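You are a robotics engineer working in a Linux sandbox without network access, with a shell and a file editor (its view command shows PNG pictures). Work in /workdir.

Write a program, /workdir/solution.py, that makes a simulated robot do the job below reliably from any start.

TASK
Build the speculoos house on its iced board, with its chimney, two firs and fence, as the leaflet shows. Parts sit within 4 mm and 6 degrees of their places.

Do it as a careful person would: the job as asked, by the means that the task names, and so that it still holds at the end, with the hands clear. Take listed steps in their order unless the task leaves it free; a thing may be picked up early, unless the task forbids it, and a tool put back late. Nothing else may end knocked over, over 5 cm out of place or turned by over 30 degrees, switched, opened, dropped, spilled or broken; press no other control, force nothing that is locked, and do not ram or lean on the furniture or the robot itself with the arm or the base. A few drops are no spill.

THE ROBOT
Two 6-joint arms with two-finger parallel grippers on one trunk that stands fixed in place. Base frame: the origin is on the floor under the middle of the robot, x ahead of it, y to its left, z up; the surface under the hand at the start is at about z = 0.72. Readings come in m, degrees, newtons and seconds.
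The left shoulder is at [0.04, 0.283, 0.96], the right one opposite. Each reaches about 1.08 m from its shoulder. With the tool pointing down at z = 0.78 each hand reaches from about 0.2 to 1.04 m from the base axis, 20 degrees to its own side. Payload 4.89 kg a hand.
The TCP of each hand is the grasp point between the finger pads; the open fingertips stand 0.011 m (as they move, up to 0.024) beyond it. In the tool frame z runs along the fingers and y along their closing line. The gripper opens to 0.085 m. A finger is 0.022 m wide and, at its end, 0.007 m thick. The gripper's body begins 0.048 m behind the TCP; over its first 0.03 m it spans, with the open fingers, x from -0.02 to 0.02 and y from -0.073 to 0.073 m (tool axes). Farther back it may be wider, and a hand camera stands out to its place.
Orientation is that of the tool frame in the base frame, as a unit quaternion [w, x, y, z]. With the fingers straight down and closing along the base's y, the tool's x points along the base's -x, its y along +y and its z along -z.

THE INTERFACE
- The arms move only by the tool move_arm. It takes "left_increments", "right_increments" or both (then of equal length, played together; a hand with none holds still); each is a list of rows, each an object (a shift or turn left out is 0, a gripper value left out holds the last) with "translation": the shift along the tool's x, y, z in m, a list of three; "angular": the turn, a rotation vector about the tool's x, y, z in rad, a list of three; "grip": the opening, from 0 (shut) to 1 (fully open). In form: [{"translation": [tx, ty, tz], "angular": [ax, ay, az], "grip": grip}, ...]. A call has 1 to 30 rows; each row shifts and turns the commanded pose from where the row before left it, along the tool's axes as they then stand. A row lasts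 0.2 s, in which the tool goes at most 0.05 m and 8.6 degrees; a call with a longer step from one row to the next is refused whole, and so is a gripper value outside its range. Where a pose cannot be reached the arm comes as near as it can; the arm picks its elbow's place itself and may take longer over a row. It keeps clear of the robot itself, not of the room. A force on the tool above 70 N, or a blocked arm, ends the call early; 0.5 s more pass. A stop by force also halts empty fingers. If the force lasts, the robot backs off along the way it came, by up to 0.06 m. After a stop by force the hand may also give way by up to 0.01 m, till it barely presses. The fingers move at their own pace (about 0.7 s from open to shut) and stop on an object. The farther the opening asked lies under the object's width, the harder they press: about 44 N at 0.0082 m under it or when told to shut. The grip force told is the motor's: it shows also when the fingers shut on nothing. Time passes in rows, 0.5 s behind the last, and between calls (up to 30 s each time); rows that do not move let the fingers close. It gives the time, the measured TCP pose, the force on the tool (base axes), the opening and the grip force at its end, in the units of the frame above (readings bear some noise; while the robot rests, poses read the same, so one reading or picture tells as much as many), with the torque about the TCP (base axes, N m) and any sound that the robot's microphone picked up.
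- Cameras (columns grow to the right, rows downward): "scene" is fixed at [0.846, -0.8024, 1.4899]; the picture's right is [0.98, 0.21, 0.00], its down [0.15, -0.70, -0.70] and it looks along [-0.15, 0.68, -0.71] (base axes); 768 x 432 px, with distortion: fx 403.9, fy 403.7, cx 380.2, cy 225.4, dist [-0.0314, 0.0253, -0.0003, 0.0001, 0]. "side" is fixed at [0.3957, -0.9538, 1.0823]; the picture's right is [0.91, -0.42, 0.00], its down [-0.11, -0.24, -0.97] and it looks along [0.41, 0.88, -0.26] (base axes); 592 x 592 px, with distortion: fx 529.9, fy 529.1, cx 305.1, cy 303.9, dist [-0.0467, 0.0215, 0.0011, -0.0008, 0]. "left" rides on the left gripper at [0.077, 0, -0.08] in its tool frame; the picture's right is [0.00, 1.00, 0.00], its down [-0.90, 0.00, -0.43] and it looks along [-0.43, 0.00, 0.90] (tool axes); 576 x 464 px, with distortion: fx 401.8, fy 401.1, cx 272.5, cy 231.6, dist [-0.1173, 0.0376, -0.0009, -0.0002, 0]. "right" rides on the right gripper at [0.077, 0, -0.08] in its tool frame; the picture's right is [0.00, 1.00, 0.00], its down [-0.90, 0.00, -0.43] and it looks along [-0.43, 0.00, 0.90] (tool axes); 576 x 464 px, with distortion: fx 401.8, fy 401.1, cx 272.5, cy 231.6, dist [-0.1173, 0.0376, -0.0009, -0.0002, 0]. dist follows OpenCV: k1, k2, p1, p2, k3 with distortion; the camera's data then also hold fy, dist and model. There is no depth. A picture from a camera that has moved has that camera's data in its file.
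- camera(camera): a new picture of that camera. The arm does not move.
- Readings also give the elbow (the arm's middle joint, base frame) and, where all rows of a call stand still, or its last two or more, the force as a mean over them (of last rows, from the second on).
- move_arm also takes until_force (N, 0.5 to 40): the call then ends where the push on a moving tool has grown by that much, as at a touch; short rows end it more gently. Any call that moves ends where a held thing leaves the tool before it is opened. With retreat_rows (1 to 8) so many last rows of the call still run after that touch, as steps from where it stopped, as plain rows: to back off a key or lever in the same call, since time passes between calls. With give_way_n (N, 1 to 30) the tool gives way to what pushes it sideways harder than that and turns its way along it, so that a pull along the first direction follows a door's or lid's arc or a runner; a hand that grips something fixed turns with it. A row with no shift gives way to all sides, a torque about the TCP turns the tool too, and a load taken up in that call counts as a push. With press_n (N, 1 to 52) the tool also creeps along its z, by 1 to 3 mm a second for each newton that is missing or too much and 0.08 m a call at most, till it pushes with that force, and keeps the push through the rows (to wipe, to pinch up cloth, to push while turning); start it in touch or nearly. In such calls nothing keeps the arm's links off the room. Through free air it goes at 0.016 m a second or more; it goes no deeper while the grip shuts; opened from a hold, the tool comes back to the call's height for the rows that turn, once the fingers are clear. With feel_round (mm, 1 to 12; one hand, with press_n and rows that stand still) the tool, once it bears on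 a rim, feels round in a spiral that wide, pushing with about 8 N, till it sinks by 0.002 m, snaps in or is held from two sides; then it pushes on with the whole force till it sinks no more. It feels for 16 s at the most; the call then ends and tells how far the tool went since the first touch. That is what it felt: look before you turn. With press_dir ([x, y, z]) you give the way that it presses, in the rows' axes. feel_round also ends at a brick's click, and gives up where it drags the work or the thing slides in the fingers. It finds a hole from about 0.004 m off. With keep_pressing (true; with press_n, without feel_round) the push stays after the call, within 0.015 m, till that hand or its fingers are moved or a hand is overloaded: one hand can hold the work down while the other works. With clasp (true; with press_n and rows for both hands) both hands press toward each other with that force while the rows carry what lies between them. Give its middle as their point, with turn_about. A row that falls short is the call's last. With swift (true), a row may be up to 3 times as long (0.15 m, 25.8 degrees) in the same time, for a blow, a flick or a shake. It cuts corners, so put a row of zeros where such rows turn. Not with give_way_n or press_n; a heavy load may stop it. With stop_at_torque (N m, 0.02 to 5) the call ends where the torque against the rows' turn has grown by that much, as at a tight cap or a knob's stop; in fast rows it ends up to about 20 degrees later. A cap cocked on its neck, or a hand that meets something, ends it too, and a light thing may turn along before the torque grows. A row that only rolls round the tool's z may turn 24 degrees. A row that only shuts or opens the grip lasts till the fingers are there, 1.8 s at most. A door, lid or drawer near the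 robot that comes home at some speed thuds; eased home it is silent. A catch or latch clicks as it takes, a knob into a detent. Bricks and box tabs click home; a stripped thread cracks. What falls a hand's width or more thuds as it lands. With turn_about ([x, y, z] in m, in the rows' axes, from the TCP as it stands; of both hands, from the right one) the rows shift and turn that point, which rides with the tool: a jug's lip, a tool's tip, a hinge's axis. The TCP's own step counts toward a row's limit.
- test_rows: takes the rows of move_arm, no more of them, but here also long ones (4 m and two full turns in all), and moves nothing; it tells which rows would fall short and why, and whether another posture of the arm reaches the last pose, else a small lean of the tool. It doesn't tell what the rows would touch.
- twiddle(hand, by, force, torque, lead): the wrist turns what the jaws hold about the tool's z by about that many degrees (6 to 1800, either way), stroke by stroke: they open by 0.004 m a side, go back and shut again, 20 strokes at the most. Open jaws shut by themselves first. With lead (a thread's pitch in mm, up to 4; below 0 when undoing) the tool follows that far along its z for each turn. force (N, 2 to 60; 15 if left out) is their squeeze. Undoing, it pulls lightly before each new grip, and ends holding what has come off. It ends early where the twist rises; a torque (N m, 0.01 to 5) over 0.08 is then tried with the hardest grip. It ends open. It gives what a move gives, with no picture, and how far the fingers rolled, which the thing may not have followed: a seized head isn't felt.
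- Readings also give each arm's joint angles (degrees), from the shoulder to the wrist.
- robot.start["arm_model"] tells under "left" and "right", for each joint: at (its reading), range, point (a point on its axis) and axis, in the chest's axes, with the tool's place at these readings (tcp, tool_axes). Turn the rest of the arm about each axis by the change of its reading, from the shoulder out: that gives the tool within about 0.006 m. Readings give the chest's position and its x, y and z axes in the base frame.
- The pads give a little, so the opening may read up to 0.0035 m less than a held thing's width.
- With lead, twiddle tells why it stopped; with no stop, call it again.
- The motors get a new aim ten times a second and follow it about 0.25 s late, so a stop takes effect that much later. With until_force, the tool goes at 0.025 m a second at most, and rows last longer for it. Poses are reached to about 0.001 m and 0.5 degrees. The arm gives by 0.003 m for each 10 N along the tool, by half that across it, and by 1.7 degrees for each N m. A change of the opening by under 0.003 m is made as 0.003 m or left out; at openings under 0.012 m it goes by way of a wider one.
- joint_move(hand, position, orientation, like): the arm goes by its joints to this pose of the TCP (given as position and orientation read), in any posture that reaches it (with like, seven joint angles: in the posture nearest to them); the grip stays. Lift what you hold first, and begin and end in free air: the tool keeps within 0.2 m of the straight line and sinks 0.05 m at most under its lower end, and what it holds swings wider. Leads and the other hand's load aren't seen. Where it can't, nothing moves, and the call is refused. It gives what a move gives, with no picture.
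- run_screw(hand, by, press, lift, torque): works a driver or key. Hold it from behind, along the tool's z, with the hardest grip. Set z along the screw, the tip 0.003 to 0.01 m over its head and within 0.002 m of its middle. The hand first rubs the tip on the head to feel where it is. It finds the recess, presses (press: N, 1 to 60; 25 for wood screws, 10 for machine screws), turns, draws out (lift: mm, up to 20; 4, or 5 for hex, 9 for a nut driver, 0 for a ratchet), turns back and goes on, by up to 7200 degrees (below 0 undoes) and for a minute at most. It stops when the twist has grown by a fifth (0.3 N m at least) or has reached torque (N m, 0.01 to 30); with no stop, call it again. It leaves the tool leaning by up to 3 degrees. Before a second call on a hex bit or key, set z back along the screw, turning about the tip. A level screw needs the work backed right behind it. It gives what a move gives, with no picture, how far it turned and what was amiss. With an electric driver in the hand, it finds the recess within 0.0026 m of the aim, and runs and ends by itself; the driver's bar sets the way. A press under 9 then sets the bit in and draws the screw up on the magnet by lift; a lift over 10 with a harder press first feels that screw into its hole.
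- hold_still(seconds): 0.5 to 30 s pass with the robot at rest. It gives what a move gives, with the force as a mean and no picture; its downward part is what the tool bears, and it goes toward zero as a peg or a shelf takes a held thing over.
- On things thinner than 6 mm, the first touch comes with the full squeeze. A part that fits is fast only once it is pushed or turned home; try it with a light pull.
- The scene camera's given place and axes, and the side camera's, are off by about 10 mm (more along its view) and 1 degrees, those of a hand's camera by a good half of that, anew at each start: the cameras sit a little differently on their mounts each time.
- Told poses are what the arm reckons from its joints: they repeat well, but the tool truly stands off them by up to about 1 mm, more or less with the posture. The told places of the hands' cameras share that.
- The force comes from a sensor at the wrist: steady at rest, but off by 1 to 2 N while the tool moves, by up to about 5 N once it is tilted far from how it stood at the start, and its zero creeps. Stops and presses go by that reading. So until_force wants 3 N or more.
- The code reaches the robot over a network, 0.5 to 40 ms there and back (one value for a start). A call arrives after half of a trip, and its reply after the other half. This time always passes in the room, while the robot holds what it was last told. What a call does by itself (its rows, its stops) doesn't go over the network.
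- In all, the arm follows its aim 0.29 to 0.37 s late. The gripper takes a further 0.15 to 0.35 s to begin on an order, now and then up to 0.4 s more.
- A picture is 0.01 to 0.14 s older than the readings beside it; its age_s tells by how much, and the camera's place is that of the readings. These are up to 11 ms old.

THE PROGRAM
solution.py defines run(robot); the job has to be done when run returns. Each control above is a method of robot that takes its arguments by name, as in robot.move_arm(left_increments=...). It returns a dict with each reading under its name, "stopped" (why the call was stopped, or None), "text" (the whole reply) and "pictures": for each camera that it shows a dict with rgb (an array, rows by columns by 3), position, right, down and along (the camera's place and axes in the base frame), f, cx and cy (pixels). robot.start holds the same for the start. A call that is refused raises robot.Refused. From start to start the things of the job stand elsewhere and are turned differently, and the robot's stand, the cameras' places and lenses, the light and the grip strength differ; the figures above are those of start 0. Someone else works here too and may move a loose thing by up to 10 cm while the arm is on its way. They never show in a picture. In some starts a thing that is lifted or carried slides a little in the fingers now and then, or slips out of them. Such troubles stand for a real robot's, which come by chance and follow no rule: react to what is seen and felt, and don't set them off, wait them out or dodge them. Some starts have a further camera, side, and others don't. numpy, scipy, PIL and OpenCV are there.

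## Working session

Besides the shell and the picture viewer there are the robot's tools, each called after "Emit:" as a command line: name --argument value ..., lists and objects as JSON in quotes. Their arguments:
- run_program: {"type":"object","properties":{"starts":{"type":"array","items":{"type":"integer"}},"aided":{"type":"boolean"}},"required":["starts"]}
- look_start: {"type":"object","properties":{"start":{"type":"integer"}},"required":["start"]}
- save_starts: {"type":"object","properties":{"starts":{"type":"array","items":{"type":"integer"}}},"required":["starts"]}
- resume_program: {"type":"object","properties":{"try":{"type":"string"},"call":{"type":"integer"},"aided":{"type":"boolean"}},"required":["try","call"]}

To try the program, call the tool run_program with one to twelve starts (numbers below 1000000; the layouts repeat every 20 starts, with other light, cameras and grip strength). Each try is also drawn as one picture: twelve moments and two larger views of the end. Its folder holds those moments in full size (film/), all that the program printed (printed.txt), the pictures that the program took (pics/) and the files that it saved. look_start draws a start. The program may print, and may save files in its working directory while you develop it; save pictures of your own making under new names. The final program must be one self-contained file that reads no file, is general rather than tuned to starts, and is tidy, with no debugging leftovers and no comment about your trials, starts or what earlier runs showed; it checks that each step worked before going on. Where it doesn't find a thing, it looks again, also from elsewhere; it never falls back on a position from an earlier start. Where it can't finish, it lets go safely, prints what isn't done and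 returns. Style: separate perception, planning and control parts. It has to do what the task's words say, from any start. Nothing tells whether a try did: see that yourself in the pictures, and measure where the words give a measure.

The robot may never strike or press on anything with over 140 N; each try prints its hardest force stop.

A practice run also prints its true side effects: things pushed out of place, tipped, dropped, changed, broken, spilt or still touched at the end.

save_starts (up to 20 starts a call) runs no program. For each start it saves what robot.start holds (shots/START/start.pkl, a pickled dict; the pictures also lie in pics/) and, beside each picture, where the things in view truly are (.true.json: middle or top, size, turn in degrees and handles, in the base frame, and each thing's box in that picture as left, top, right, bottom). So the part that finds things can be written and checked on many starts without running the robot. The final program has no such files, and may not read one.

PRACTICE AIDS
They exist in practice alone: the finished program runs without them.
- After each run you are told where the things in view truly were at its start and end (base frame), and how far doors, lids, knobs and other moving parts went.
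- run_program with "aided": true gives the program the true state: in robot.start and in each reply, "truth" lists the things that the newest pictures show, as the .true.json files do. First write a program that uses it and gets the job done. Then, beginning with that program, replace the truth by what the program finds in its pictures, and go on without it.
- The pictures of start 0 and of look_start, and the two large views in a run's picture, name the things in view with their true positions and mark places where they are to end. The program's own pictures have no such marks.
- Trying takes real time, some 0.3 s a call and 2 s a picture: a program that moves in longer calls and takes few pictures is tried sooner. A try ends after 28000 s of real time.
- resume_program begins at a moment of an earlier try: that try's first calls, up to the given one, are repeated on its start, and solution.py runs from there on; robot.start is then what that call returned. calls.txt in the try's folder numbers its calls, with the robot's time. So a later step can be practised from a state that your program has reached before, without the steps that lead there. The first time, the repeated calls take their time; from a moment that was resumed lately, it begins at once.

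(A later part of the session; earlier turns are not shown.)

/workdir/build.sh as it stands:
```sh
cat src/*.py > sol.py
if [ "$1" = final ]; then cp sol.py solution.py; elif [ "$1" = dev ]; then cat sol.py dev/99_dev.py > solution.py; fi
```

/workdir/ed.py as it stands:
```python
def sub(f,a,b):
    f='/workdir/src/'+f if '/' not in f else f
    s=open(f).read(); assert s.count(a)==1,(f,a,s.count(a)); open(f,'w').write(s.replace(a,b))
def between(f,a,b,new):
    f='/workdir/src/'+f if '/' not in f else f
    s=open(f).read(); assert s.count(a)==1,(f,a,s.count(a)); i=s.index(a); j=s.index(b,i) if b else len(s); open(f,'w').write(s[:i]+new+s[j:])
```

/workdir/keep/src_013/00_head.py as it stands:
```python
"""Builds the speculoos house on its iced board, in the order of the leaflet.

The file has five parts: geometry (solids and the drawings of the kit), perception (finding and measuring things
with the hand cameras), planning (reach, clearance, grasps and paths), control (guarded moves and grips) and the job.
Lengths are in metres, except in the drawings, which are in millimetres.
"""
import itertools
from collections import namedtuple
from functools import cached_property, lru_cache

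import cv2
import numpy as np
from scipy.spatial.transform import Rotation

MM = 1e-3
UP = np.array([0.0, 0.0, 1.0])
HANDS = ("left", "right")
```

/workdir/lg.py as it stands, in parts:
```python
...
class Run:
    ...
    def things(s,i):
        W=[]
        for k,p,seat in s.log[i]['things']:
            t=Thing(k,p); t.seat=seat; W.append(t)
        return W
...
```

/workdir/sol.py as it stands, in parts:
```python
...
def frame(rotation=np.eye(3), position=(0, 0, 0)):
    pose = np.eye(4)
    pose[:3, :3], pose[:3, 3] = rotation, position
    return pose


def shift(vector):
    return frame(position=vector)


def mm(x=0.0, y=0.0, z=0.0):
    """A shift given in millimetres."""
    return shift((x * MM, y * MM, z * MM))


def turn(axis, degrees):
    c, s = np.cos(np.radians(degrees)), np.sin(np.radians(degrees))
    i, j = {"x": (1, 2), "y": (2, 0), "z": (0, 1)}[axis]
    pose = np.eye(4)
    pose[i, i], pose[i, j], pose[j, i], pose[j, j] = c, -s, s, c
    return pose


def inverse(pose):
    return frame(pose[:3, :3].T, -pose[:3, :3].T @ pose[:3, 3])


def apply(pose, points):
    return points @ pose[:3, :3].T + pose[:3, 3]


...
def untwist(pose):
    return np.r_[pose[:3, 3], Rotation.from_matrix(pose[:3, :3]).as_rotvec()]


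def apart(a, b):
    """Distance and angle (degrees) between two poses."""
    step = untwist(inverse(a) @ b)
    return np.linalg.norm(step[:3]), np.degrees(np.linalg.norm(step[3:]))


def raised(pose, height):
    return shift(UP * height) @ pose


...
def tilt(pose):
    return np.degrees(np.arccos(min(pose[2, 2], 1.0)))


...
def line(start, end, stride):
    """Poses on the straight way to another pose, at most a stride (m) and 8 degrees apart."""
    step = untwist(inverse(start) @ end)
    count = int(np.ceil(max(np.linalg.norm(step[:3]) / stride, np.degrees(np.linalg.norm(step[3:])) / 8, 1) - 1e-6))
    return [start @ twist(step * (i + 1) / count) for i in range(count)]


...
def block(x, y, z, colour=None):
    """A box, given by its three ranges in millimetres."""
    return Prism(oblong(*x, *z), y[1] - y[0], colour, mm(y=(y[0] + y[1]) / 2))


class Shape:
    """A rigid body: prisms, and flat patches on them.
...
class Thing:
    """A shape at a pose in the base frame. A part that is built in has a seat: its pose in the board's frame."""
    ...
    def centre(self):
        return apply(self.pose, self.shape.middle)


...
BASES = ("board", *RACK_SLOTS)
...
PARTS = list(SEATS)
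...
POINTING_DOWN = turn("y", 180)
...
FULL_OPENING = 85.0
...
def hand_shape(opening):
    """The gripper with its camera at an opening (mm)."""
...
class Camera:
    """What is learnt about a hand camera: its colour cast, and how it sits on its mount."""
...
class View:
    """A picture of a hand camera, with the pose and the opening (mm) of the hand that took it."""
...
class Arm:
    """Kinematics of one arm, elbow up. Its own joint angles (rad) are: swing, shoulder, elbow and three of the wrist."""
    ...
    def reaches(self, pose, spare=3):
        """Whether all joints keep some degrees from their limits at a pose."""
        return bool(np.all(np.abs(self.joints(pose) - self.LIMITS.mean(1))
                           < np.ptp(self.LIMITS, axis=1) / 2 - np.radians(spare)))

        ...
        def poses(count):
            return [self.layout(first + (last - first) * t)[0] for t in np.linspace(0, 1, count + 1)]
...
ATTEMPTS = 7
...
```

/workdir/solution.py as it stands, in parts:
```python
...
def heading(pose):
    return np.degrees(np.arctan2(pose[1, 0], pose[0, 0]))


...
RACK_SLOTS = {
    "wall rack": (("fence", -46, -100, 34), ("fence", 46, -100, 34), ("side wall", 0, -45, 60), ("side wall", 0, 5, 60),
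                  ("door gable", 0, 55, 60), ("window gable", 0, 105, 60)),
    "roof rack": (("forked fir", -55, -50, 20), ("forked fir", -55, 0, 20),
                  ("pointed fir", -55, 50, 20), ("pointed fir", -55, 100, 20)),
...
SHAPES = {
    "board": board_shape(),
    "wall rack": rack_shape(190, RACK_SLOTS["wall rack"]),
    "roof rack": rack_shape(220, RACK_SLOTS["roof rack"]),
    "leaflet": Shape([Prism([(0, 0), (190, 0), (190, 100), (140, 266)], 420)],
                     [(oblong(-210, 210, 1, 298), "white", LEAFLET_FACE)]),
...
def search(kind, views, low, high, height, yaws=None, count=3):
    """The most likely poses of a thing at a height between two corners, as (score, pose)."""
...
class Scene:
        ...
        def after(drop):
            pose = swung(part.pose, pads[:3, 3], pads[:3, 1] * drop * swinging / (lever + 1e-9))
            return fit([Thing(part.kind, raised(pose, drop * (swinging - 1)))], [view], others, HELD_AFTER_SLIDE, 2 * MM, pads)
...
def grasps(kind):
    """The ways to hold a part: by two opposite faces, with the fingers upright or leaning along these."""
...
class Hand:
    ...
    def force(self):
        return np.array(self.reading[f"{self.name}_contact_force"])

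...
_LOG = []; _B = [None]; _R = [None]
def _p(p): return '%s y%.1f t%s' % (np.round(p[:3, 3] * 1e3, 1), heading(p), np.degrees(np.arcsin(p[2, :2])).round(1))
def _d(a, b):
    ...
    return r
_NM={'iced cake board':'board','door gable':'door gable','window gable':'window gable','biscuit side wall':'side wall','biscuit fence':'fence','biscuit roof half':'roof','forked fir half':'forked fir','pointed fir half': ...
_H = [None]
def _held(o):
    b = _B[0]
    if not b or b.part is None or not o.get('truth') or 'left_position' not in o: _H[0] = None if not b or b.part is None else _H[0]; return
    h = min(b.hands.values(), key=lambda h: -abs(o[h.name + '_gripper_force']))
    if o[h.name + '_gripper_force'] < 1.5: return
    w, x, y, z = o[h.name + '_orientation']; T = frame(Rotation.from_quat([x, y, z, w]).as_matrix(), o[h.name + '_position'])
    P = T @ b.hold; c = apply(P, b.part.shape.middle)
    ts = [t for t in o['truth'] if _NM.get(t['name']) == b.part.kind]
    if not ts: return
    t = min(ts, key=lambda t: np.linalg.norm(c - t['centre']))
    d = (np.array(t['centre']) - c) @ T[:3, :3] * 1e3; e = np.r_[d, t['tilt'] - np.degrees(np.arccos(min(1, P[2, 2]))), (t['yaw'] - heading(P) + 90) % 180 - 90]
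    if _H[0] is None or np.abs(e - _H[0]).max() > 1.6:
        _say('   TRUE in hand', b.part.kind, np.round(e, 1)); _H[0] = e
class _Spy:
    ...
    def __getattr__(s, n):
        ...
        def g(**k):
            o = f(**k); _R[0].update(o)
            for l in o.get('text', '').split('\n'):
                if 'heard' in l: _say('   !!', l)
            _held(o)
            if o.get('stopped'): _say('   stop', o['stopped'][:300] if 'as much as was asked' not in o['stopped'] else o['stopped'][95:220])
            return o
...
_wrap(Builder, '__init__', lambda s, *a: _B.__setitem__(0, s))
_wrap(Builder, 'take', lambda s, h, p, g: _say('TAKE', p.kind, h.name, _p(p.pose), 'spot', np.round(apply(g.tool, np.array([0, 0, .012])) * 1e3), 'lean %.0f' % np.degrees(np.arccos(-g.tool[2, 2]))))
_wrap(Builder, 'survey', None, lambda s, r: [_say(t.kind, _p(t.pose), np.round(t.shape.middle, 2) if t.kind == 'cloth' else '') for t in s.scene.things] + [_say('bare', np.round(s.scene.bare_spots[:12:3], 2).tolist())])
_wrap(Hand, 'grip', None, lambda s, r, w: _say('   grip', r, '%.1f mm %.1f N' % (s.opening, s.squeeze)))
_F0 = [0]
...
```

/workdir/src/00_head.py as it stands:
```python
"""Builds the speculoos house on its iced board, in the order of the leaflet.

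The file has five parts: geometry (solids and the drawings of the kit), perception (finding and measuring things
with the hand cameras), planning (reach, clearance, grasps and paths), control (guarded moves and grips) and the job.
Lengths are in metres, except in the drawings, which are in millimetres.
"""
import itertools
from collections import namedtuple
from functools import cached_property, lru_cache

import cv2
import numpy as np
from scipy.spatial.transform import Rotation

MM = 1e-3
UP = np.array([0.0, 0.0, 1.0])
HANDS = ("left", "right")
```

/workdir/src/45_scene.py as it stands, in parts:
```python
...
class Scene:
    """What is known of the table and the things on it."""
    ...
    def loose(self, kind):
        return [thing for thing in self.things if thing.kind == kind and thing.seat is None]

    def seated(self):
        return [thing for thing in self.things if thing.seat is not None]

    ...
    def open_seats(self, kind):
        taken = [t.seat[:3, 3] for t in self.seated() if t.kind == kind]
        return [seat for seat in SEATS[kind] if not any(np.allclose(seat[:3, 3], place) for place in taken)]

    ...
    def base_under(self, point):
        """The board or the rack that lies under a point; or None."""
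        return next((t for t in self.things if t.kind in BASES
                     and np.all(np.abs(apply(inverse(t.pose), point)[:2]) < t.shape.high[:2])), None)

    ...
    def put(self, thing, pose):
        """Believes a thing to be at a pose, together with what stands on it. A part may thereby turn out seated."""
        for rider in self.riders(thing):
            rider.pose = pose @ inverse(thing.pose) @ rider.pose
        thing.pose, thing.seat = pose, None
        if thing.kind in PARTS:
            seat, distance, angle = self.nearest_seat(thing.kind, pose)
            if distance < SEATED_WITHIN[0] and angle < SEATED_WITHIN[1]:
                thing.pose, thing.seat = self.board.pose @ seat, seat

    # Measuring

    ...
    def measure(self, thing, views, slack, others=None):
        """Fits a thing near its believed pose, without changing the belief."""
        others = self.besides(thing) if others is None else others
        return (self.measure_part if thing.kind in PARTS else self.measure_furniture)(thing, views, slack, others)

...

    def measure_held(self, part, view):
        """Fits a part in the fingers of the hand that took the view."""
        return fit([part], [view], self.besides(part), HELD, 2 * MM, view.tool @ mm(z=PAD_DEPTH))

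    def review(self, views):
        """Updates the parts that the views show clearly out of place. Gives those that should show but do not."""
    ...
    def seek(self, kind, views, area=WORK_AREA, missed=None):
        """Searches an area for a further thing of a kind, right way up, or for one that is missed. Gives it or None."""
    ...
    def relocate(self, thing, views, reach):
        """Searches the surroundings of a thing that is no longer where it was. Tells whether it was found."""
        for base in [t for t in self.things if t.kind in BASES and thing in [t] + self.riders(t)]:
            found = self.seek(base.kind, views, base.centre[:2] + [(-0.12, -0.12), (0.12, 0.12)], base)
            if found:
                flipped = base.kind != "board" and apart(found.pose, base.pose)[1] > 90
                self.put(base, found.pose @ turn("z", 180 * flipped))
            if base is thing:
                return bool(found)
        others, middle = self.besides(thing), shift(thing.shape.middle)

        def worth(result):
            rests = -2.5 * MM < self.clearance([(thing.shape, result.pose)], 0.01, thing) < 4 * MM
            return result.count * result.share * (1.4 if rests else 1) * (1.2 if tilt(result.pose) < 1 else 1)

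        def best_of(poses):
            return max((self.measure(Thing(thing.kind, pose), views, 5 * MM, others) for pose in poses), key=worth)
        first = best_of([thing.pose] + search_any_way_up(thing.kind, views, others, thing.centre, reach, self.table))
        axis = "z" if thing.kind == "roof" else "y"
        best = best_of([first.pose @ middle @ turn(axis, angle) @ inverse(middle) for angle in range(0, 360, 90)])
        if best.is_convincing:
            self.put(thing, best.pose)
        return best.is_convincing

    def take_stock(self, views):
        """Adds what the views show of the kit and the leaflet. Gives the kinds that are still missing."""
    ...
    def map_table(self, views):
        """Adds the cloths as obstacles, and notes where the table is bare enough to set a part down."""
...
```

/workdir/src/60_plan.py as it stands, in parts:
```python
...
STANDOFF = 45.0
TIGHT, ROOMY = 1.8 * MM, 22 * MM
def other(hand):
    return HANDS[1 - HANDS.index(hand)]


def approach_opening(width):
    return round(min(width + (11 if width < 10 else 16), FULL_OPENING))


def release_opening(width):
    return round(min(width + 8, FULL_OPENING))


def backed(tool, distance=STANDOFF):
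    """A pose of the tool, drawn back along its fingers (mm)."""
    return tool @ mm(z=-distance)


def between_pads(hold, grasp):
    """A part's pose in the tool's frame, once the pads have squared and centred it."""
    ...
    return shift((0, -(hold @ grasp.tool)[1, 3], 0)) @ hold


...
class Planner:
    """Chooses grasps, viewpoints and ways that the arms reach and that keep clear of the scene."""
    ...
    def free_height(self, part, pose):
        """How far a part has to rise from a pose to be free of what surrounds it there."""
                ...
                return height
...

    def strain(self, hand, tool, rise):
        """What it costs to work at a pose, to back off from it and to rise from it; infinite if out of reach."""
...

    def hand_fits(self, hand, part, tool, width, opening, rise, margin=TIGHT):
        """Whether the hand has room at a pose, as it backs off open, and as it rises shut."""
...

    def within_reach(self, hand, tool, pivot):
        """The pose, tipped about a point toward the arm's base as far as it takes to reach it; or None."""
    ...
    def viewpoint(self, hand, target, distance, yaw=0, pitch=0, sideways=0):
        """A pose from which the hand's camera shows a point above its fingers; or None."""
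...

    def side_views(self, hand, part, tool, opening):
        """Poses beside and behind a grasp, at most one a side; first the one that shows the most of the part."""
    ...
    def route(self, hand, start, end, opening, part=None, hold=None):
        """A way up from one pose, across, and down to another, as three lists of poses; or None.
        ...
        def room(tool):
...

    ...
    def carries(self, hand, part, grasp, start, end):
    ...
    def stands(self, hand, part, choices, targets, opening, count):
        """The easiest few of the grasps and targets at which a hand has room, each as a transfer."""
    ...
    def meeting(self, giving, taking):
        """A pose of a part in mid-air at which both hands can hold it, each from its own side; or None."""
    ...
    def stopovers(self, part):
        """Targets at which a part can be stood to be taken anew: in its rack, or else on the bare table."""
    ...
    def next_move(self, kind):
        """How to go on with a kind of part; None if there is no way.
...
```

```bash
cd /workdir && cat > /tmp/e.py <<'EOF'
from ed import *
between('60_plan.py','''        def ladder(foot):''','''        for level in np.arange(max(start''','''        def climb(foot, drift):
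            rungs, least = [foot], room(foot)
            for height in np.arange(0.025, 0.3, 0.025):
                rung = shift((UP + drift) * height) @ foot
                rung = self.within_reach(hand, rung, rung[:3, 3])
                if rung is None or min(room(pose) for pose in line(rungs[-1], rung, 0.013)) < min(least - MM, 4 * MM):
                    break
                rungs.append(rung)
            return rungs

        def ladder(foot):
            rungs = climb(foot, 0)
            if room(rungs[-1]) > ROOMY:
                return rungs
            return max((climb(foot, 0.6 * turn("z", angle)[:3, 0]) for angle in range(0, 360, 45)),
                       key=lambda slanted: (room(slanted[-1]), len(slanted)))

        ups, downs = ladder(start), ladder(end)
''')
between('60_plan.py','''        lifted_out = raised(''','''    def stopovers''','''        lifted_out, hemmed_in = raised(part.pose, self.free_height(part, part.pose)), set()
        for giving, taking in sorted(pairs, key=lambda pair: pair[0].cost + pair[1].cost):
            pose = None if {id(giving), id(taking)} & hemmed_in else self.meeting(giving, taking)
            if pose is None:
                continue
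            above = raised(taking.target, self.free_height(part, taking.target))
            if not self.carries(giving.hand, part, giving.grasp, lifted_out, pose):
                hemmed_in.add(id(giving))
            elif not self.carries(taking.hand, part, taking.grasp, pose, above):
                hemmed_in.add(id(taking))
            else:
                return giving._replace(target=pose, onward=taking)
        return None

''')
EOF
python3 /tmp/e.py; cat > src/70_control.py <<'EOF'


# ======================================================================================================================
# Control
# ======================================================================================================================

class Setback(Exception):
    """A step did not go as planned."""


class Stuck(Exception):
    """A step failed in a way that another try will not mend."""


# What a hand carries: the part, the grasp, the part's pose in the tool's frame, and the pose it was taken from.
Load = namedtuple("Load", "part grasp hold origin")


class Hand:
    """Moves one hand, works its fingers and takes its pictures."""

    def __init__(self, robot, name):
        self.robot, self.name, self.reading, self.camera, self.load = robot, name, robot.start, Camera(), None

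    @property
    def pose(self):
        w, x, y, z = self.reading[f"{self.name}_orientation"]
        return frame(Rotation.from_quat([x, y, z, w]).as_matrix(), self.reading[f"{self.name}_position"])

    @property
    def opening(self):
        return self.reading[f"{self.name}_gripper_width"] / MM

    @property
    def squeeze(self):
        return self.reading[f"{self.name}_gripper_force"]

    @property
    def is_holding(self):
        return self.load is not None and self.squeeze > 1.5 and self.opening > self.load.grasp.width - 5

    def note(self, reading):
        """Takes in a reading, and with it where the carried part now is."""
        self.reading = reading
        if self.load:
            self.load.part.pose = self.pose @ self.load.hold

    def look(self):
        self.rest()
        picture = self.robot.camera(camera=self.name)["pictures"][self.name]
        return View(picture, self.camera, self.pose, self.opening)

    def send(self, rows, **options):
        """Plays rows, and gives the reason if they were cut short."""
        for first in range(0, len(rows), 30):
            try:
                self.note(self.robot.move_arm(**{f"{self.name}_increments": rows[first:first + 30]}, **options))
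            except self.robot.Refused as refusal:
                raise Setback(f"a move was refused: {refusal}") from refusal
            if self.reading["stopped"]:
                return self.reading["stopped"]
        return None

    def rest(self):
        """Waits until the arm stands still."""
        for _ in range(8):
            before = self.pose
            self.note(self.robot.hold_still(seconds=0.5))
            distance, angle = apart(before, self.pose)
            if distance < 0.3 * MM and angle < 0.15:
                break

    def follow(self, poses, **options):
        """Goes through poses and comes to rest. Gives the reason if it was stopped on the way."""
        if not poses:
            return None
        steps = [untwist(inverse(a) @ b) for a, b in zip([self.pose] + poses, poses)]
        stopped = self.send([{"translation": s[:3].tolist(), "angular": s[3:].tolist()} for s in steps], **options)
        distance, angle = apart(self.pose, poses[-1])
        if stopped or distance > 1.2 * MM or angle > 0.6:
            self.rest()
        if self.load and not self.is_holding:
            raise Setback(f"the {self.load.part.kind} slipped out of the fingers")
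        return stopped

    def go(self, corners, stride):
        """Goes straight from pose to pose through free air."""
        stopped = self.follow([pose for a, b in zip([self.pose] + corners, corners) for pose in line(a, b, stride)])
        if stopped:
            raise Setback(f"the {self.name} hand was stopped: {stopped}")

    def align(self, pose, point):
        """Goes to a pose, and corrects until a point of the tool's frame is where it should be."""
        for _ in range(4):
            self.go([pose], 0.015)
            if np.linalg.norm(apply(self.pose, point) - apply(pose, point)) < 0.7 * MM:
                break

    def feel_toward(self, pose, stride=2.5 * MM, touch=5.0):
        """Goes slowly toward a pose until it touches something. Gives the distance that is left."""
        self.follow(line(self.pose, pose, stride), until_force=touch)
        return apart(self.pose, pose)[0]

    def set_opening(self, opening):
        self.send([{"grip": float(np.clip(opening / FULL_OPENING, 0, 1))}])

    def grip(self, width):
        """Closes on a part of a width (mm), gently enough for biscuit. Tells whether it holds something."""
        for bite in (2.2, 3.6) if width < 10 else (3.5, 5.5):
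            self.set_opening(width + 2)
            self.set_opening(width - bite)
            if self.squeeze > 4:
                break
        return self.squeeze > 2.5 and abs(self.opening - width) < 4

    def let_go(self, distance=STANDOFF):
        """Lets the part settle between barely open fingers, then opens them and backs off (mm)."""
        width, self.load = self.load.grasp.width, None
        self.set_opening(width + 3)
        self.rest()
        self.set_opening(release_opening(width))
        self.go([backed(self.pose, distance)], 0.01)
EOF
cat > src/80_job.py <<'EOF'


# ======================================================================================================================
# The job
# ======================================================================================================================

PARKED = {hand: shift((0.42, side * 0.5, 1.12)) @ POINTING_DOWN for hand, side in (("left", 1), ("right", -1))}
OVERVIEWS = {"left": [(0.70, 0.16), (0.86, 0.14), (0.52, 0.10)], "right": [(0.70, -0.26), (0.86, -0.32), (0.52, -0.30)]}
CALIBRATION_ATTITUDES = [(-90, 0, 0), (-45, 22, -18), (0, -12, 0), (0, 32, 0), (45, 22, 18), (90, 0, 0)]
SEARCH_ATTITUDES = [(-50, 18, -14), (0, 0, 0), (50, 18, 14)]
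# A part that touches this near above its seat is between its guides, and settles there when it is let go.
CAUGHT_WITHIN = {"side wall": 14 * MM, "pointed fir": 14 * MM, "roof": 10 * MM, "chimney": 10 * MM}
CAUGHT_IN_GROOVE = 19 * MM
NUDGES = [(0, 0), (1.2, 0), (-1.2, 0), (0, 1.2), (0, -1.2)]
SETBACKS_ALLOWED = 8


class Builder:
    """Surveys the table, and then takes, carries, sets and checks one part after the other."""

    def __init__(self, robot):
        chest = np.array(robot.start["chest position"])
        self.hands = {name: Hand(robot, name) for name in HANDS}
        self.scene = Scene()
        self.planner = Planner(self.scene, {name: Arm(robot.start["arm_model"][name], chest) for name in HANDS})
        self.hand = self.hands["left"]

    # Getting about

    def switch_to(self, name):
        """Makes one hand the working hand, and the other an obstacle to it."""
        self.hand, idle = self.hands[name], self.hands[other(name)]
        self.scene.idle_hand = Thing("hand", idle.pose, hand_shape(round(idle.opening)))

    def travel(self, end):
        """Brings the working hand, with whatever it carries, over the scene to a pose."""
        hand, load = self.hand, self.hand.load
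        way = self.planner.route(hand.name, hand.pose, end, round(hand.opening), load and load.part, load and load.hold)
        if way is None:
            raise Setback("there is no clear way")
        for leg, stride in zip(way, (0.026, 0.03, 0.026) if load else (0.03, 0.049, 0.026)):
            hand.go(leg, stride)

    def park(self, name):
        self.switch_to(name)
        if apart(self.hand.pose, PARKED[name])[0] > 0.03:
            self.travel(PARKED[name])

    def use(self, name):
        """Goes on with one hand, after the other has made room."""
        self.park(other(name))
        self.switch_to(name)

    def view_of(self, target, distance, attitude=(0, 0, 0)):
        """A view of a point, in a list that is empty if the working hand cannot get there."""
        for farther in (0, 0.05, 0.1):
            tool = self.planner.viewpoint(self.hand.name, np.array(target), distance + farther, *attitude)
            if tool is not None:
                with suppress(Setback):
                    self.travel(tool)
                    return [self.hand.look()]
        return []

    def look_around(self, target, distance):
        self.hand.set_opening(FULL_OPENING)
        return [view for attitude in SEARCH_ATTITUDES for view in self.view_of(target, distance, attitude)]

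    # Survey

    def overview(self, name, number):
        self.use(name)
        return self.view_of((*OVERVIEWS[name][number], self.scene.table), 0.52, (0, 16, 0))

    def survey(self):
        """Finds everything, and learns on the board how the cameras sit."""
        scene = self.scene
        unknown = Thing("unknown", shift(UP * scene.table), Shape([block((300, 1300), (-800, 800), (0, 135))]))
        scene.things.append(unknown)
        for hand in self.hands.values():
            hand.go([raised(hand.pose, max(0.0, 1.06 - hand.pose[2, 3]))], 0.04)
        views = []
        for number in range(3):
            views += self.overview("left", number) + self.overview("right", number)
            scene.board = scene.seek("board", views, missed=unknown)
            if scene.board:
                break
        else:
            raise Stuck("the board was not found")
        for name in reversed(HANDS):
            views += self.calibrate(name) + self.overview(name, 1)
        scene.things = [scene.board]
        if scene.take_stock(views):
            views += self.overview("left", 2) + self.overview("right", 2)
        for spot in itertools.product((0.5, 0.7, 0.9), (-0.45, -0.2, 0.2)):
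            if set(scene.take_stock(views)) <= {"leaflet"}:
                break
            self.use("left" if spot[1] > 0 else "right")
            views += self.look_around((*spot, scene.table), 0.36)
        scene.map_table(views)

    def calibrate(self, name):
        """Shows the board to a camera from all sides, to learn how it sits on its mount. Gives the views."""
        self.use(name)
        for _ in range(2):
            views = [view for attitude in CALIBRATION_ATTITUDES
                     for view in self.view_of(self.scene.board.pose[:3, 3], 0.31, attitude)]
            if views and self.scene.calibrate(views):
                return views
        raise Stuck(f"the {name} camera could not be calibrated")

    # Keeping track

    def find_again(self, thing):
        """Looks for a thing around its last place, ever more widely and with either hand. Gives the views, or None."""
        spot = (*thing.centre[:2], self.scene.table)
        for name, distance in itertools.product((self.hand.name, other(self.hand.name)), (0.32, 0.5)):
            self.use(name)
            views = self.look_around(spot, distance)
            if views and self.scene.relocate(thing, views, 0.45 * distance):
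                return views
        return None

    def inspect(self):
        """Looks over the board and all that stands on it, and updates what is out of place."""
        board = self.scene.board
        views = self.look_around(raised(board.pose, 0.03)[:3, 3], 0.33)
        result = self.scene.measure(board, views, 5 * MM)
        if result.is_convincing:
            self.scene.put(board, result.pose)
        else:
            views = self.find_again(board) or []
        for part in self.scene.review(views):
            self.find_again(part)

    def confirm(self, part, views, slack):
        """Measures a part again. If it is not where it was, looks for it and gives up the present attempt."""
        result = self.scene.measure(part, views, slack)
        if result.is_convincing:
            return result.pose
        if not self.hands[other(self.hand.name)].load:
            self.find_again(part)
        raise Setback(f"the {part.kind} was not where it had been")

    def views_beside(self, part, tool, count):
        """Views of a part from the sides of a grasp."""
        views = []
        for pose in self.planner.side_views(self.hand.name, part, tool, round(self.hand.opening))[:count]:
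            with suppress(Setback):
                self.travel(pose)
                views.append(self.hand.look())
        return views

    # One part

    def take(self, part, grasp):
        """Measures a part from the side and from straight ahead, and grips it."""
        scene, hand, opening = self.scene, self.hand, approach_opening(grasp.width)
        hand.set_opening(opening)
        views = self.views_beside(part, part.pose @ grasp.tool, 1 if tilt(part.pose) < 2 else 2)
        if views:
            part.pose = self.confirm(part, views, 8 * MM)
        if scene.base_under(part.centre) is scene.board and scene.measure_board(views) and scene.put(part, part.pose):
            raise Setback(f"the {part.kind} sits in its place after all")
        self.travel(backed(part.pose @ grasp.tool))
        view = hand.look()
        self.confirm(part, [view], 3 * MM)
        part.pose = self.confirm(part, views + [view], 3 * MM)
        tool = part.pose @ grasp.tool
        if not self.planner.hand_fits(hand.name, part, tool, grasp.width, opening, 0, -0.5 * MM):
            raise Setback(f"the fingers have no room at the {part.kind}")
        hand.align(backed(tool), np.array([0, 0, 0.02]))
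        if hand.feel_toward(tool) > 3 * MM or not hand.grip(grasp.width):
            hand.set_opening(opening)
            hand.go([backed(tool)], 0.01)
            raise Setback(f"the fingers did not get hold of the {part.kind}")
        hand.load = Load(part, grasp, between_pads(inverse(hand.pose) @ part.pose, grasp), part.pose)

    def lift(self):
        """Raises the held part out of what surrounds it."""
        hand, part = self.hand, self.hand.load.part
        if hand.feel_toward(raised(hand.pose, self.planner.free_height(part, part.pose)), 5 * MM, 14) > 5 * MM:
            hand.let_go()
            raise Setback(f"the {part.kind} did not come free")

    def hand_over(self, move):
        """Offers the held part in mid-air, where the other hand takes it."""
        giver = self.hand
        self.travel(move.target @ inverse(giver.load.hold))
        giver.rest()
        self.switch_to(move.onward.hand)
        self.take(move.part, move.onward.grasp)
        giver.let_go(80)
        self.use(move.onward.hand)

    def hover(self, move):
        """Brings the held part over its target, measuring the board on the way. Gives the tool's pose at the target."""
        scene, hand, part = self.scene, self.hand, move.part

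        def tool():
            target = move.target if move.seat is None else scene.board.pose @ move.seat @ mm(-1.0 * (part.kind == "roof"))
            return target @ inverse(hand.load.hold)

        def measured():
            view = hand.look()
            if move.seat is not None and scene.measure_board([view]) is False:
                raise Setback("the board was not where it had been")
            return view
        rise = self.planner.free_height(part, tool() @ hand.load.hold)
        top = next((h for h in (0.05, 0.03, 0.01) if self.planner.arms[hand.name].reaches(raised(tool(), rise + h))), 0)
        self.travel(raised(tool(), rise + top))
        measured()
        low = rise + min(top, 0.008)
        if hand.feel_toward(raised(tool(), low), 5 * MM, 6) > 4 * MM:
            raise Setback(f"the {part.kind} touched something above its place")
        view = measured()
        held = scene.measure_held(part, view)
        if held.is_convincing:
            hand.load = hand.load._replace(hold=inverse(hand.pose) @ held.pose)
        hand.align(raised(tool(), low), hand.load.hold[:3, 3])
        return tool()

    def lower(self, tool):
        """Lowers the held part with a light touch until it is in place. Where it stops short, tries a little aside."""
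        hand, kind = self.hand, self.hand.load.part.kind
        for count, nudge in enumerate(NUDGES):
            goal = tool @ hand.load.hold @ mm(*nudge) @ inverse(hand.load.hold)
            if count:
                hand.go([raised(hand.pose, 4 * MM), raised(goal, hand.pose[2, 3] - goal[2, 3] + 4 * MM)], 0.005)
            hand.feel_toward(raised(goal, -3 * MM), 1.3 * MM, 4.5)
            if hand.pose[2, 3] - goal[2, 3] < CAUGHT_WITHIN.get(kind, CAUGHT_IN_GROOVE):
                return
        raise Setback(f"the {kind} did not go in")

    def set_down(self, move):
        """Sets the held part at its target, lets go and checks how it stands."""
        scene, part = self.scene, move.part
        tool = self.hover(move)
        self.lower(tool)
        pose = tool @ self.hand.load.hold
        self.hand.let_go()
        part.pose = pose
        views = [self.hand.look()] + self.views_beside(part, tool, 1)
        scene.measure_board(views)
        result = scene.measure(part, views, 8 * MM)
        scene.put(part, result.pose if result.is_convincing else pose)
        if not result.is_convincing:
            self.find_again(part)
        if move.seat is not None and part.seat is None:
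            raise Setback(f"the {part.kind} does not sit right")

    def attempt(self, kind):
        """One try at bringing a part to one of its seats, or nearer to them."""
        self.scene.idle_hand = None
        move = self.planner.next_move(kind)
        if move is None:
            if not [part for part in self.scene.loose(kind) if self.find_again(part)]:
                raise Stuck(f"the {kind} was not found")
            raise Setback(f"no hand can bring the {kind} to its place")
        self.use(move.hand)
        self.take(move.part, move.grasp)
        self.lift()
        if move.onward:
            self.hand_over(move)
        self.set_down(move.onward or move)

    # When something has gone wrong

    def put_back(self):
        """Returns the held part to where it was taken from, or stands it elsewhere, to be taken anew."""
        scene, hand = self.scene, self.hand
        part, grasp, hold, origin = hand.load
        hand.feel_toward(raised(hand.pose, self.planner.free_height(part, part.pose) + 10 * MM), 5 * MM, 14)
        places = self.planner.stopovers(part)
        if origin[2, 3] < scene.table + 0.1:
            places.insert(len(places) if scene.base_under(origin[:3, 3]) is scene.board else 0, (None, origin))
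        for _, pose in places:
            tool, rise = pose @ inverse(hold), self.planner.free_height(part, pose) + 15 * MM
            if self.planner.strain(hand.name, tool, rise) < np.inf and self.planner.hand_fits(
                    hand.name, part, tool, grasp.width, release_opening(grasp.width), rise, 0):
                self.travel(raised(tool, rise))
                hand.feel_toward(raised(tool, -6 * MM), 1.5 * MM)
                hand.let_go()
                part.pose = pose
                return
        raise Stuck(f"the {part.kind} cannot be set down")

    def recover(self):
        """Frees both hands, finds what has fallen, and looks over the house if that may have been disturbed."""
        for hand in [hand for hand in self.hands.values() if hand.load]:
            part = hand.load.part
            self.use(hand.name)
            hand.rest()
            with suppress(Setback):
                if hand.is_holding:
                    self.put_back()
            if hand.is_holding:
                raise Stuck(f"the {part.kind} cannot be set down")
            if hand.load:
                hand.load, part.pose = None, raised(part.pose, self.scene.table - part.centre[2])
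                views = self.find_again(part)
                if views is None:
                    raise Stuck(f"the {part.kind} fell and was not found")
                self.scene.review(views)
            self.inspect()

    def let_go_safely(self):
        """Lowers whatever is still held until it rests on something, lets go and takes the hands away."""
        for name, hand in self.hands.items():
            with suppress(Setback):
                if hand.is_holding:
                    hand.feel_toward(raised(hand.pose, self.scene.table - hand.pose[2, 3]))
                    hand.let_go()
            hand.load = None
            with suppress(Setback):
                self.park(name)

    # The whole house

    def unfinished(self):
        """The kinds of part that still have open seats, in the order of the leaflet."""
        return [kind for kind in PARTS if not self.scene.board or self.scene.open_seats(kind)]

    def build(self):
        self.survey()
        setbacks = Counter()
        while self.unfinished():
            kind = self.unfinished()[0]
            try:
                self.attempt(kind)
            except Setback as setback:
                setbacks[kind] += 1
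                self.recover()
                if setbacks[kind] > SETBACKS_ALLOWED:
                    raise Stuck(str(setback)) from setback
            if not self.unfinished():
                self.inspect()


def run(robot):
    builder = Builder(robot)
    try:
        builder.build()
    except (Setback, Stuck) as trouble:
        print(f"Stopped, because {trouble}. Not built in: {', '.join(builder.unfinished()) or 'nothing'}.")
    builder.let_go_safely()
EOF
cat > /tmp/e.py <<'EOF'
from ed import *
sub('00_head.py','''from collections import namedtuple
''','''from collections import Counter, namedtuple
from contextlib import suppress
''')
sub('45_scene.py','''A part may thereby turn out seated."""''','''Tells whether it is seated there."""''')
sub('45_scene.py','''                thing.pose, thing.seat = self.board.pose @ seat, seat
''','''                thing.pose, thing.seat = self.board.pose @ seat, seat
        return thing.seat is not None
''')
sub('45_scene.py','''    def measure_held(self, part, view):''','''    def measure_board(self, views):
        """Updates the board. Gives True if the views show it, False if they should but do not, and else None."""
        result = self.measure(self.board, views, 6 * MM)
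        if result.is_convincing:
            self.put(self.board, result.pose)
            return True
        return False if result.expected > 60 and result.share < 0.3 else None

    def measure_held(self, part, view):''')
EOF
python3 /tmp/e.py; sh build.sh; python3 -c "import sol"
```

```text
(no output)
```

```bash
cd /workdir && grep -h ' grip ' runs/013_*/trace.txt | awk '{print $4, $6}' | sort -n -k2 | head -12 | paste -sd'|'; grep -ho 'sq [0-9.]*' runs/013_*/trace.txt | awk '$2>0.4{print $2}' | sort -n | head -40 | paste -sd' '; grep -h -B3 -A3 'left the tool' runs/013_*/trace.txt | cut -c1-260
cat > /tmp/e.py <<'EOF'
from ed import *
between('45_scene.py','''        for base in [t for t in self.things if t.kind in BASES and thing''','''        others, middle = self.besides''','''        base = self.base_under(thing.pose[:3, 3])
        in_place = base is None or self.measure(base, views, 5 * MM).is_convincing
        found = None if in_place else self.seek(base.kind, views, base.centre[:2] + [(-0.12,) * 2, (0.12,) * 2], base)
        if found:
            self.put(base, found.pose @ turn("z", 180 * (apart(found.pose, base.pose)[1] > 90)))
        if base is thing:
            return in_place or bool(found)
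''')
between('80_job.py','''        if views:
            part.pose = self.confirm''','''        tool = part.pose @ grasp.tool
        if not self.planner.hand_fits(hand.name, part, tool, grasp.width, opening, 0''','''        if scene.base_under(part.centre) is scene.board:
            scene.measure_board(views)
        if views:
            scene.put(part, self.confirm(part, views, 8 * MM))
        self.travel(backed(part.pose @ grasp.tool))
        view = hand.look()
        self.confirm(part, [view], 3 * MM)
        if scene.put(part, self.confirm(part, views + [view], 3 * MM)):
            raise Setback(f"the {part.kind} sits in its place after all")
''')
between('80_job.py','''        setbacks = Counter()''','''            if not self.unfinished():''','''        attempts = Counter()
        while self.unfinished():
            kind = self.unfinished()[0]
            attempts[kind] += 1
            if attempts[kind] > ATTEMPTS:
                raise Stuck(f"the {kind} could not be built in")
            try:
                self.attempt(kind)
            except Setback:
                self.recover()
''')
sub('80_job.py','SETBACKS_ALLOWED = 8','ATTEMPTS = 12')
EOF
python3 /tmp/e.py; sh build.sh
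```

```text
6.8 4.4|6.8 4.9|6.8 5.0|6.9 5.5|6.7 5.7|6.9 5.7|6.8 5.8|6.9 6.1|6.7 6.3|6.7 6.3|6.8 6.4|6.6 6.6
4.3 4.7 5.3 5.4 5.9 6.0 6.2 6.2 6.2 6.5 6.6 6.6 6.6 6.7 6.7 6.8 6.9 6.9 6.9 6.9 6.9 7.0 7.0 7.0 7.0 7.0 7.1 7.1 7.1 7.2 7.2 7.2 7.2 7.2 7.3 7.3 7.3 7.3 7.4 7.5
 496.2    fit HELD window gable [39] [ 0.2 -0.3  0. ] [ 0.  -0.  -0.2] 0.81 103 
 497.6    TRUE in hand window gable [ 0.1  0.5 -0.2  0.9 -0.4]
 500.6    !! heard: thud
 500.6    stop stopped in row 5 (left hand): the held thing left the tool; the commanded pose is now the measured one
 502.7 SETBACK Setback the left hand was stopped: stopped in row 5 (left hand): the held thing left the tool; the commanded pose is now the measured one
 502.7 PUT BACK
 504.5    felt False off [-0.1  0.2  0.4] dF [ 0.1 -0.1 -0.2] sq 0.1
 508.4 SETBACK LOST the window gable fell
--
 239.8    fit HELD side wall [30] [-0.  -0.3  0. ] [-0.  -0.  -0.1] 0.59 57 
 241.2    TRUE in hand side wall [ 0.9  0.1 -0.1 -0.2 -0.2]
 243.1    !! heard: thud
 243.1    stop stopped in row 5 (right hand): the held thing left the tool; the commanded pose is now the measured one
 244.1 SETBACK Setback the right hand was stopped: stopped in row 5 (right hand): the held thing left the tool; the commanded pose is now the measured one
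 244.1 PUT BACK
 246.0    felt False off [-0.3  0.  -0.3] dF [ 0.6 -0.1  0. ] sq 0.0
 248.5 SETBACK LOST the side wall fell
```

```bash
cd /workdir && cat > dev/99_dev.py <<'EOF'


# ---- development logging (not part of the final program)
import pickle as _pk, time as _time, traceback as _tb, zlib as _zl
FORCE = 0.5
_LOG = []; _B = [None]; _R = [None]; _RNG = [None]; _QUIET = [0]
def _p(p): return '%s y%.1f t%s' % (np.round(p[:3, 3] * 1e3, 1), heading(p), np.degrees(np.arcsin(p[2, :2])).round(1))
def _d(a, b):
    s = untwist(inverse(a) @ b); return '%s %s' % (np.round(s[:3] * 1e3, 1), np.degrees(s[3:]).round(1))
def _say(*a): print('%6.1f' % _R[0].get('time_s', 0), *a)
_look = Hand.look
def _look2(self):
    v = _look(self); b = _B[0]; idle = b.hands[other(self.name)]
    _LOG.append(dict(hand=self.name, tool=self.pose, opening=self.opening, told=v.told, focal=v.focal, centre=v.centre, dist=v.distortion, mount=self.camera.mount, cast=self.camera.cast,
        things=[(t.kind, t.pose, t.seat) for t in b.scene.things if t.kind in SHAPES], held=self.load and (self.load.part.kind, self.load.hold), table=b.scene.table, truth=_R[0].get('truth'), idle=(idle.pose, idle.opening), time=_R[0].get('time_s')))
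    v.number = len(_LOG) - 1
    return v
Hand.look = _look2
_NM={'iced cake board':'board','door gable':'door gable','window gable':'window gable','biscuit side wall':'side wall','biscuit fence':'fence','biscuit roof half':'roof','forked fir half':'forked fir','pointed fir half':'pointed fir','biscuit chimney':'chimney','biscuit wall rack':'wall rack','biscuit roof rack':'roof rack'}
def _err(kind, pose):
    ts = [t for t in _R[0].get('truth') or [] if _NM.get(t['name']) == kind]
    if not ts or kind not in PARTS: return ''
    c = apply(pose, SHAPES[kind].middle); t = min(ts, key=lambda t: np.linalg.norm(c - t['centre']))
    return 'err %s tilt %.0f/%.0f yaw %.0f' % (np.round((c - t['centre']) * 1e3), tilt(pose), t['tilt'], (heading(pose) - t['yaw'] + 90) % 180 - 90)
def _n(views): return [getattr(v, 'number', -1) for v in views]
_H = [None]
def _held(o):
    b = _B[0]; h = b and next((h for h in b.hands.values() if h.load), None)
    if not h: _H[0] = None; return
    if not o.get('truth') or 'left_position' not in o or o[h.name + '_gripper_force'] < 1.5: return
    w, x, y, z = o[h.name + '_orientation']; T = frame(Rotation.from_quat([x, y, z, w]).as_matrix(), o[h.name + '_position'])
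    P = T @ h.load.hold; c = apply(P, h.load.part.shape.middle)
    ts = [t for t in o['truth'] if _NM.get(t['name']) == h.load.part.kind]
    if not ts: return
    t = min(ts, key=lambda t: np.linalg.norm(c - t['centre']))
    d = (np.array(t['centre']) - c) @ T[:3, :3] * 1e3; e = np.r_[d, t['tilt'] - tilt(P)]
    if _H[0] is None or np.abs(e - _H[0]).max() > 2.2:
        _say('   TRUE in hand', h.load.part.kind, np.round(e, 1)); _H[0] = e
class _Spy:
    def __init__(s, r): s.r = r; s.start = r.start; s.Refused = r.Refused; _R[0] = dict(r.start)
    def __getattr__(s, n):
        f = getattr(s.r, n)
        def g(**k):
            o = f(**k); _R[0].update(o)
            for l in o.get('text', '').split('\n'):
                if 'heard' in l: _say('   !!', l)
            _held(o)
            if o.get('stopped') and 'as much as was asked' not in o['stopped']: _say('   stop', o['stopped'][:300])
            if 'short' in o.get('text', '') and n == 'move_arm' and not o.get('stopped'): _say('   short', [l[:250] for l in o['text'].split('\n') if 'short' in l][:1])
            return o
        return g
def _wrap(cls, name, before=None, after=None):
    f = getattr(cls, name)
    def g(self, *a, **k):
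        if before: before(self, *a, **k)
        r = f(self, *a, **k)
        if after: after(self, r, *a, **k)
        return r
    setattr(cls, name, g)
def _quiet(cls, name):
    f = getattr(cls, name)
    def g(self, *a, **k):
        _QUIET[0] += 1
        try: return f(self, *a, **k)
        finally: _QUIET[0] -= 1
    setattr(cls, name, g)
_quiet(Scene, 'relocate'); _quiet(Scene, 'take_stock')
_wrap(Builder, '__init__', lambda s, *a: _B.__setitem__(0, s))
_wrap(Scene, 'measure', None, lambda s, r, t, v, *a: _QUIET[0] or _say('   measure', t.kind, _n(v), _d(t.pose, r.pose), '%d/%d' % r[1:], _err(t.kind, r.pose)))
_wrap(Scene, 'measure_held', None, lambda s, r, t, v: _say('   held', t.kind, v.number, _d(t.pose, r.pose), '%d/%d' % r[1:]))
_wrap(Scene, 'relocate', None, lambda s, r, t, v, *a: _say('NOTE', 'found' if r else 'unfound', '#', t.kind, _n(v), _p(t.pose), 'seated' if t.seat is not None else '', _err(t.kind, t.pose)))
_wrap(Scene, 'review', None, lambda s, r, v: _say('   review', _n(v), 'missed', [t.kind for t in r], 'seated', len(s.seated())))
_wrap(Builder, 'take', lambda s, p, g: _say('TAKE', p.kind, s.hand.name, _p(p.pose), 'spot', np.round(apply(g.tool, np.array([0, 0, .012])) * 1e3), 'lean %.0f' % np.degrees(np.arccos(-g.tool[2, 2])), 'w%.0f' % g.width))
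_wrap(Builder, 'survey', None, lambda s, r: [_say(t.kind, _p(t.pose)) for t in s.scene.things])
_wrap(Hand, 'grip', None, lambda s, r, w: _say('   grip', r, '%.1f mm %.1f N' % (s.opening, s.squeeze)))
_F0 = [0]
_wrap(Hand, 'feel_toward', lambda s, *a, **k: _F0.__setitem__(0, s.force), lambda s, r, p, *a, **k: (r > .0015 or a[:1] == (1.3 * MM,)) and _say('   felt' if a[:1] == (1.3 * MM,) else '   touch', 'off', np.round((s.pose - p)[:3, 3] * 1e3, 1), 'dF', np.round(s.force - _F0[0], 1), 'sq %.1f' % s.squeeze))
Hand.force = property(lambda s: np.array(s.reading[s.name + '_contact_force']))
_wrap(Hand, 'go', None, lambda s, r, c, *a: c and apart(s.pose, c[-1])[0] > .004 and _say('   MISSED pose by', _d(c[-1], s.pose)))
_wrap(Builder, 'put_back', lambda s, *a: _say('PUT BACK'))
_wrap(Builder, 'hand_over', lambda s, m: _say('NOTE handover #', _p(m.target)))
_wrap(Builder, 'inspect', lambda s: _say('INSPECT'))
_wrap(Builder, 'set_down', None, lambda s, *a: _say('PLACED'))
Stuck.__init__ = lambda s, *a: (_say('SETBACK STUCK', *a), Exception.__init__(s, *a))[1]
Setback.__init__ = lambda s, *a: (_say('SETBACK Setback', *a), Exception.__init__(s, *a))[1]
_go = Hand.go; _DROPS = [0]
def _go2(self, corners, stride):
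    if _RNG[0] and self.load and stride == 0.03 and len(corners) > 3 and self.load.grasp in _OK(self) and _DROPS[0] < 3 and _RNG[0].random() < 0.22:
        _DROPS[0] += 1
        poses = [pose for a, b in zip([self.pose] + corners, corners) for pose in line(a, b, stride)][:30]
        k = int(_RNG[0].integers(1, len(poses) + 1)); poses = poses[:k + 2]
        rows = [{"translation": s[:3].tolist(), "angular": s[3:].tolist()} for s in [untwist(inverse(a) @ b) for a, b in zip([self.pose] + poses, poses)]]
        rows[k - 1]['grip'] = (self.load.grasp.width + 4) / 85
        _say('NOTE FORCED'); self.send(rows); self.rest(); self.rest()
        raise Setback('forced drop')
    return _go(self, corners, stride)
class _OK:
    def __init__(s, h): s.h = h
    def __contains__(s, g): return any(g is x for x in grasps(s.h.load.part.kind))
Hand.go = _go2
_run = run
def run(robot):
    np.set_printoptions(suppress=True, linewidth=200)
    import io, contextlib
    rng = np.random.default_rng(_zl.crc32(np.asarray(robot.start['pictures']['scene']['rgb']).tobytes()))
    _RNG[0] = rng if rng.random() < FORCE else None
    out = io.StringIO(); t = _time.process_time()
    with contextlib.redirect_stdout(out):
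        try: _run(_Spy(robot))
        except BaseException: print(_tb.format_exc())
    text = out.getvalue(); open('trace.txt', 'w').write(text); _pk.dump(_LOG, open('log.pkl', 'wb'))
    keep = [l[:150] for l in text.split('\n') if l and not l[:6].strip().replace('.', '').isdigit()]
    print('\n'.join(keep[-5:])); print('cpu %.0f s, robot %.0f s, %d pictures, %d forced drops' % (_time.process_time() - t, _R[0]['time_s'], len(_LOG), _DROPS[0]))
EOF
cat > sm.py <<'EOF'
# compact per-part summary of traces:  python3 sm.py 013 [starts...]
import sys,glob,re
for d in sorted(glob.glob(f'/workdir/runs/{sys.argv[1]}_*')):
    if sys.argv[2:] and d.split('start')[-1] not in sys.argv[2:]: continue
    out=[]; cur=''
    for l in open(d+'/trace.txt'):
        if ' TAKE ' in l:
            out.append(cur)
            m=re.search(r'TAKE (.*?) (left|right).*spot \[(.*?)\] lean (\d+)',l)
            cur='%s %s%s:'%(m[1][:4].strip(),m[2][0],m[4] if m[4]!='0' else '')
        elif ' grip ' in l: cur+=' %dN'%float(l.split()[-2])
        elif ' felt ' in l: cur+=' %.0f'%(float(re.search(r'off \[(.*?)\]',l)[1].split()[2])-3)
        elif 'PUT BACK' in l: cur+=' BACK'
        elif 'SETBACK' in l: cur+=' !'+('STUCK ' if 'STUCK' in l else '')+' '.join(l.split()[-3:])
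        elif ' NOTE ' in l: cur+=' '+l.split(' NOTE ')[1].split('#')[0].strip()
        elif 'left the tool' in l: cur+=' DROP'
        elif 'Traceback' in l: cur+=' CRASH'
    print('==',d.split('start')[-1],'|'.join(out+[cur]).replace(' -0',' 0'))
EOF
sh build.sh dev; python3 -c "
import solution,pickle
d=pickle.load(open('shots/0/start.pkl','rb')); print(d.keys(), d['pictures'].keys())"; grep -n "short" runs/013_start117/calls.txt | head -3; head -5 runs/013_start117/calls.txt | cut -c1-300
```

```text
dict_keys(['stopped', 'text', 'time_s', 'left_position', 'left_orientation', 'left_contact_force', 'left_moment', 'left_gripper_width', 'left_gripper_force', 'left_joint angles', 'left_elbow', 'right_position', 'right_orientation', 'right_contact_force', 'right_moment', 'right_gripper_width', 'right_gripper_force', 'right_joint angles', 'right_elbow', 'chest position', 'chest axes', 'pictures', 'arm_model']) dict_keys(['scene', 'right', 'left', 'side'])
1 1.1 s move_arm
2 2.1 s move_arm
3 3.1 s move_arm
4 5.1 s move_arm
5 6.4 s move_arm
```

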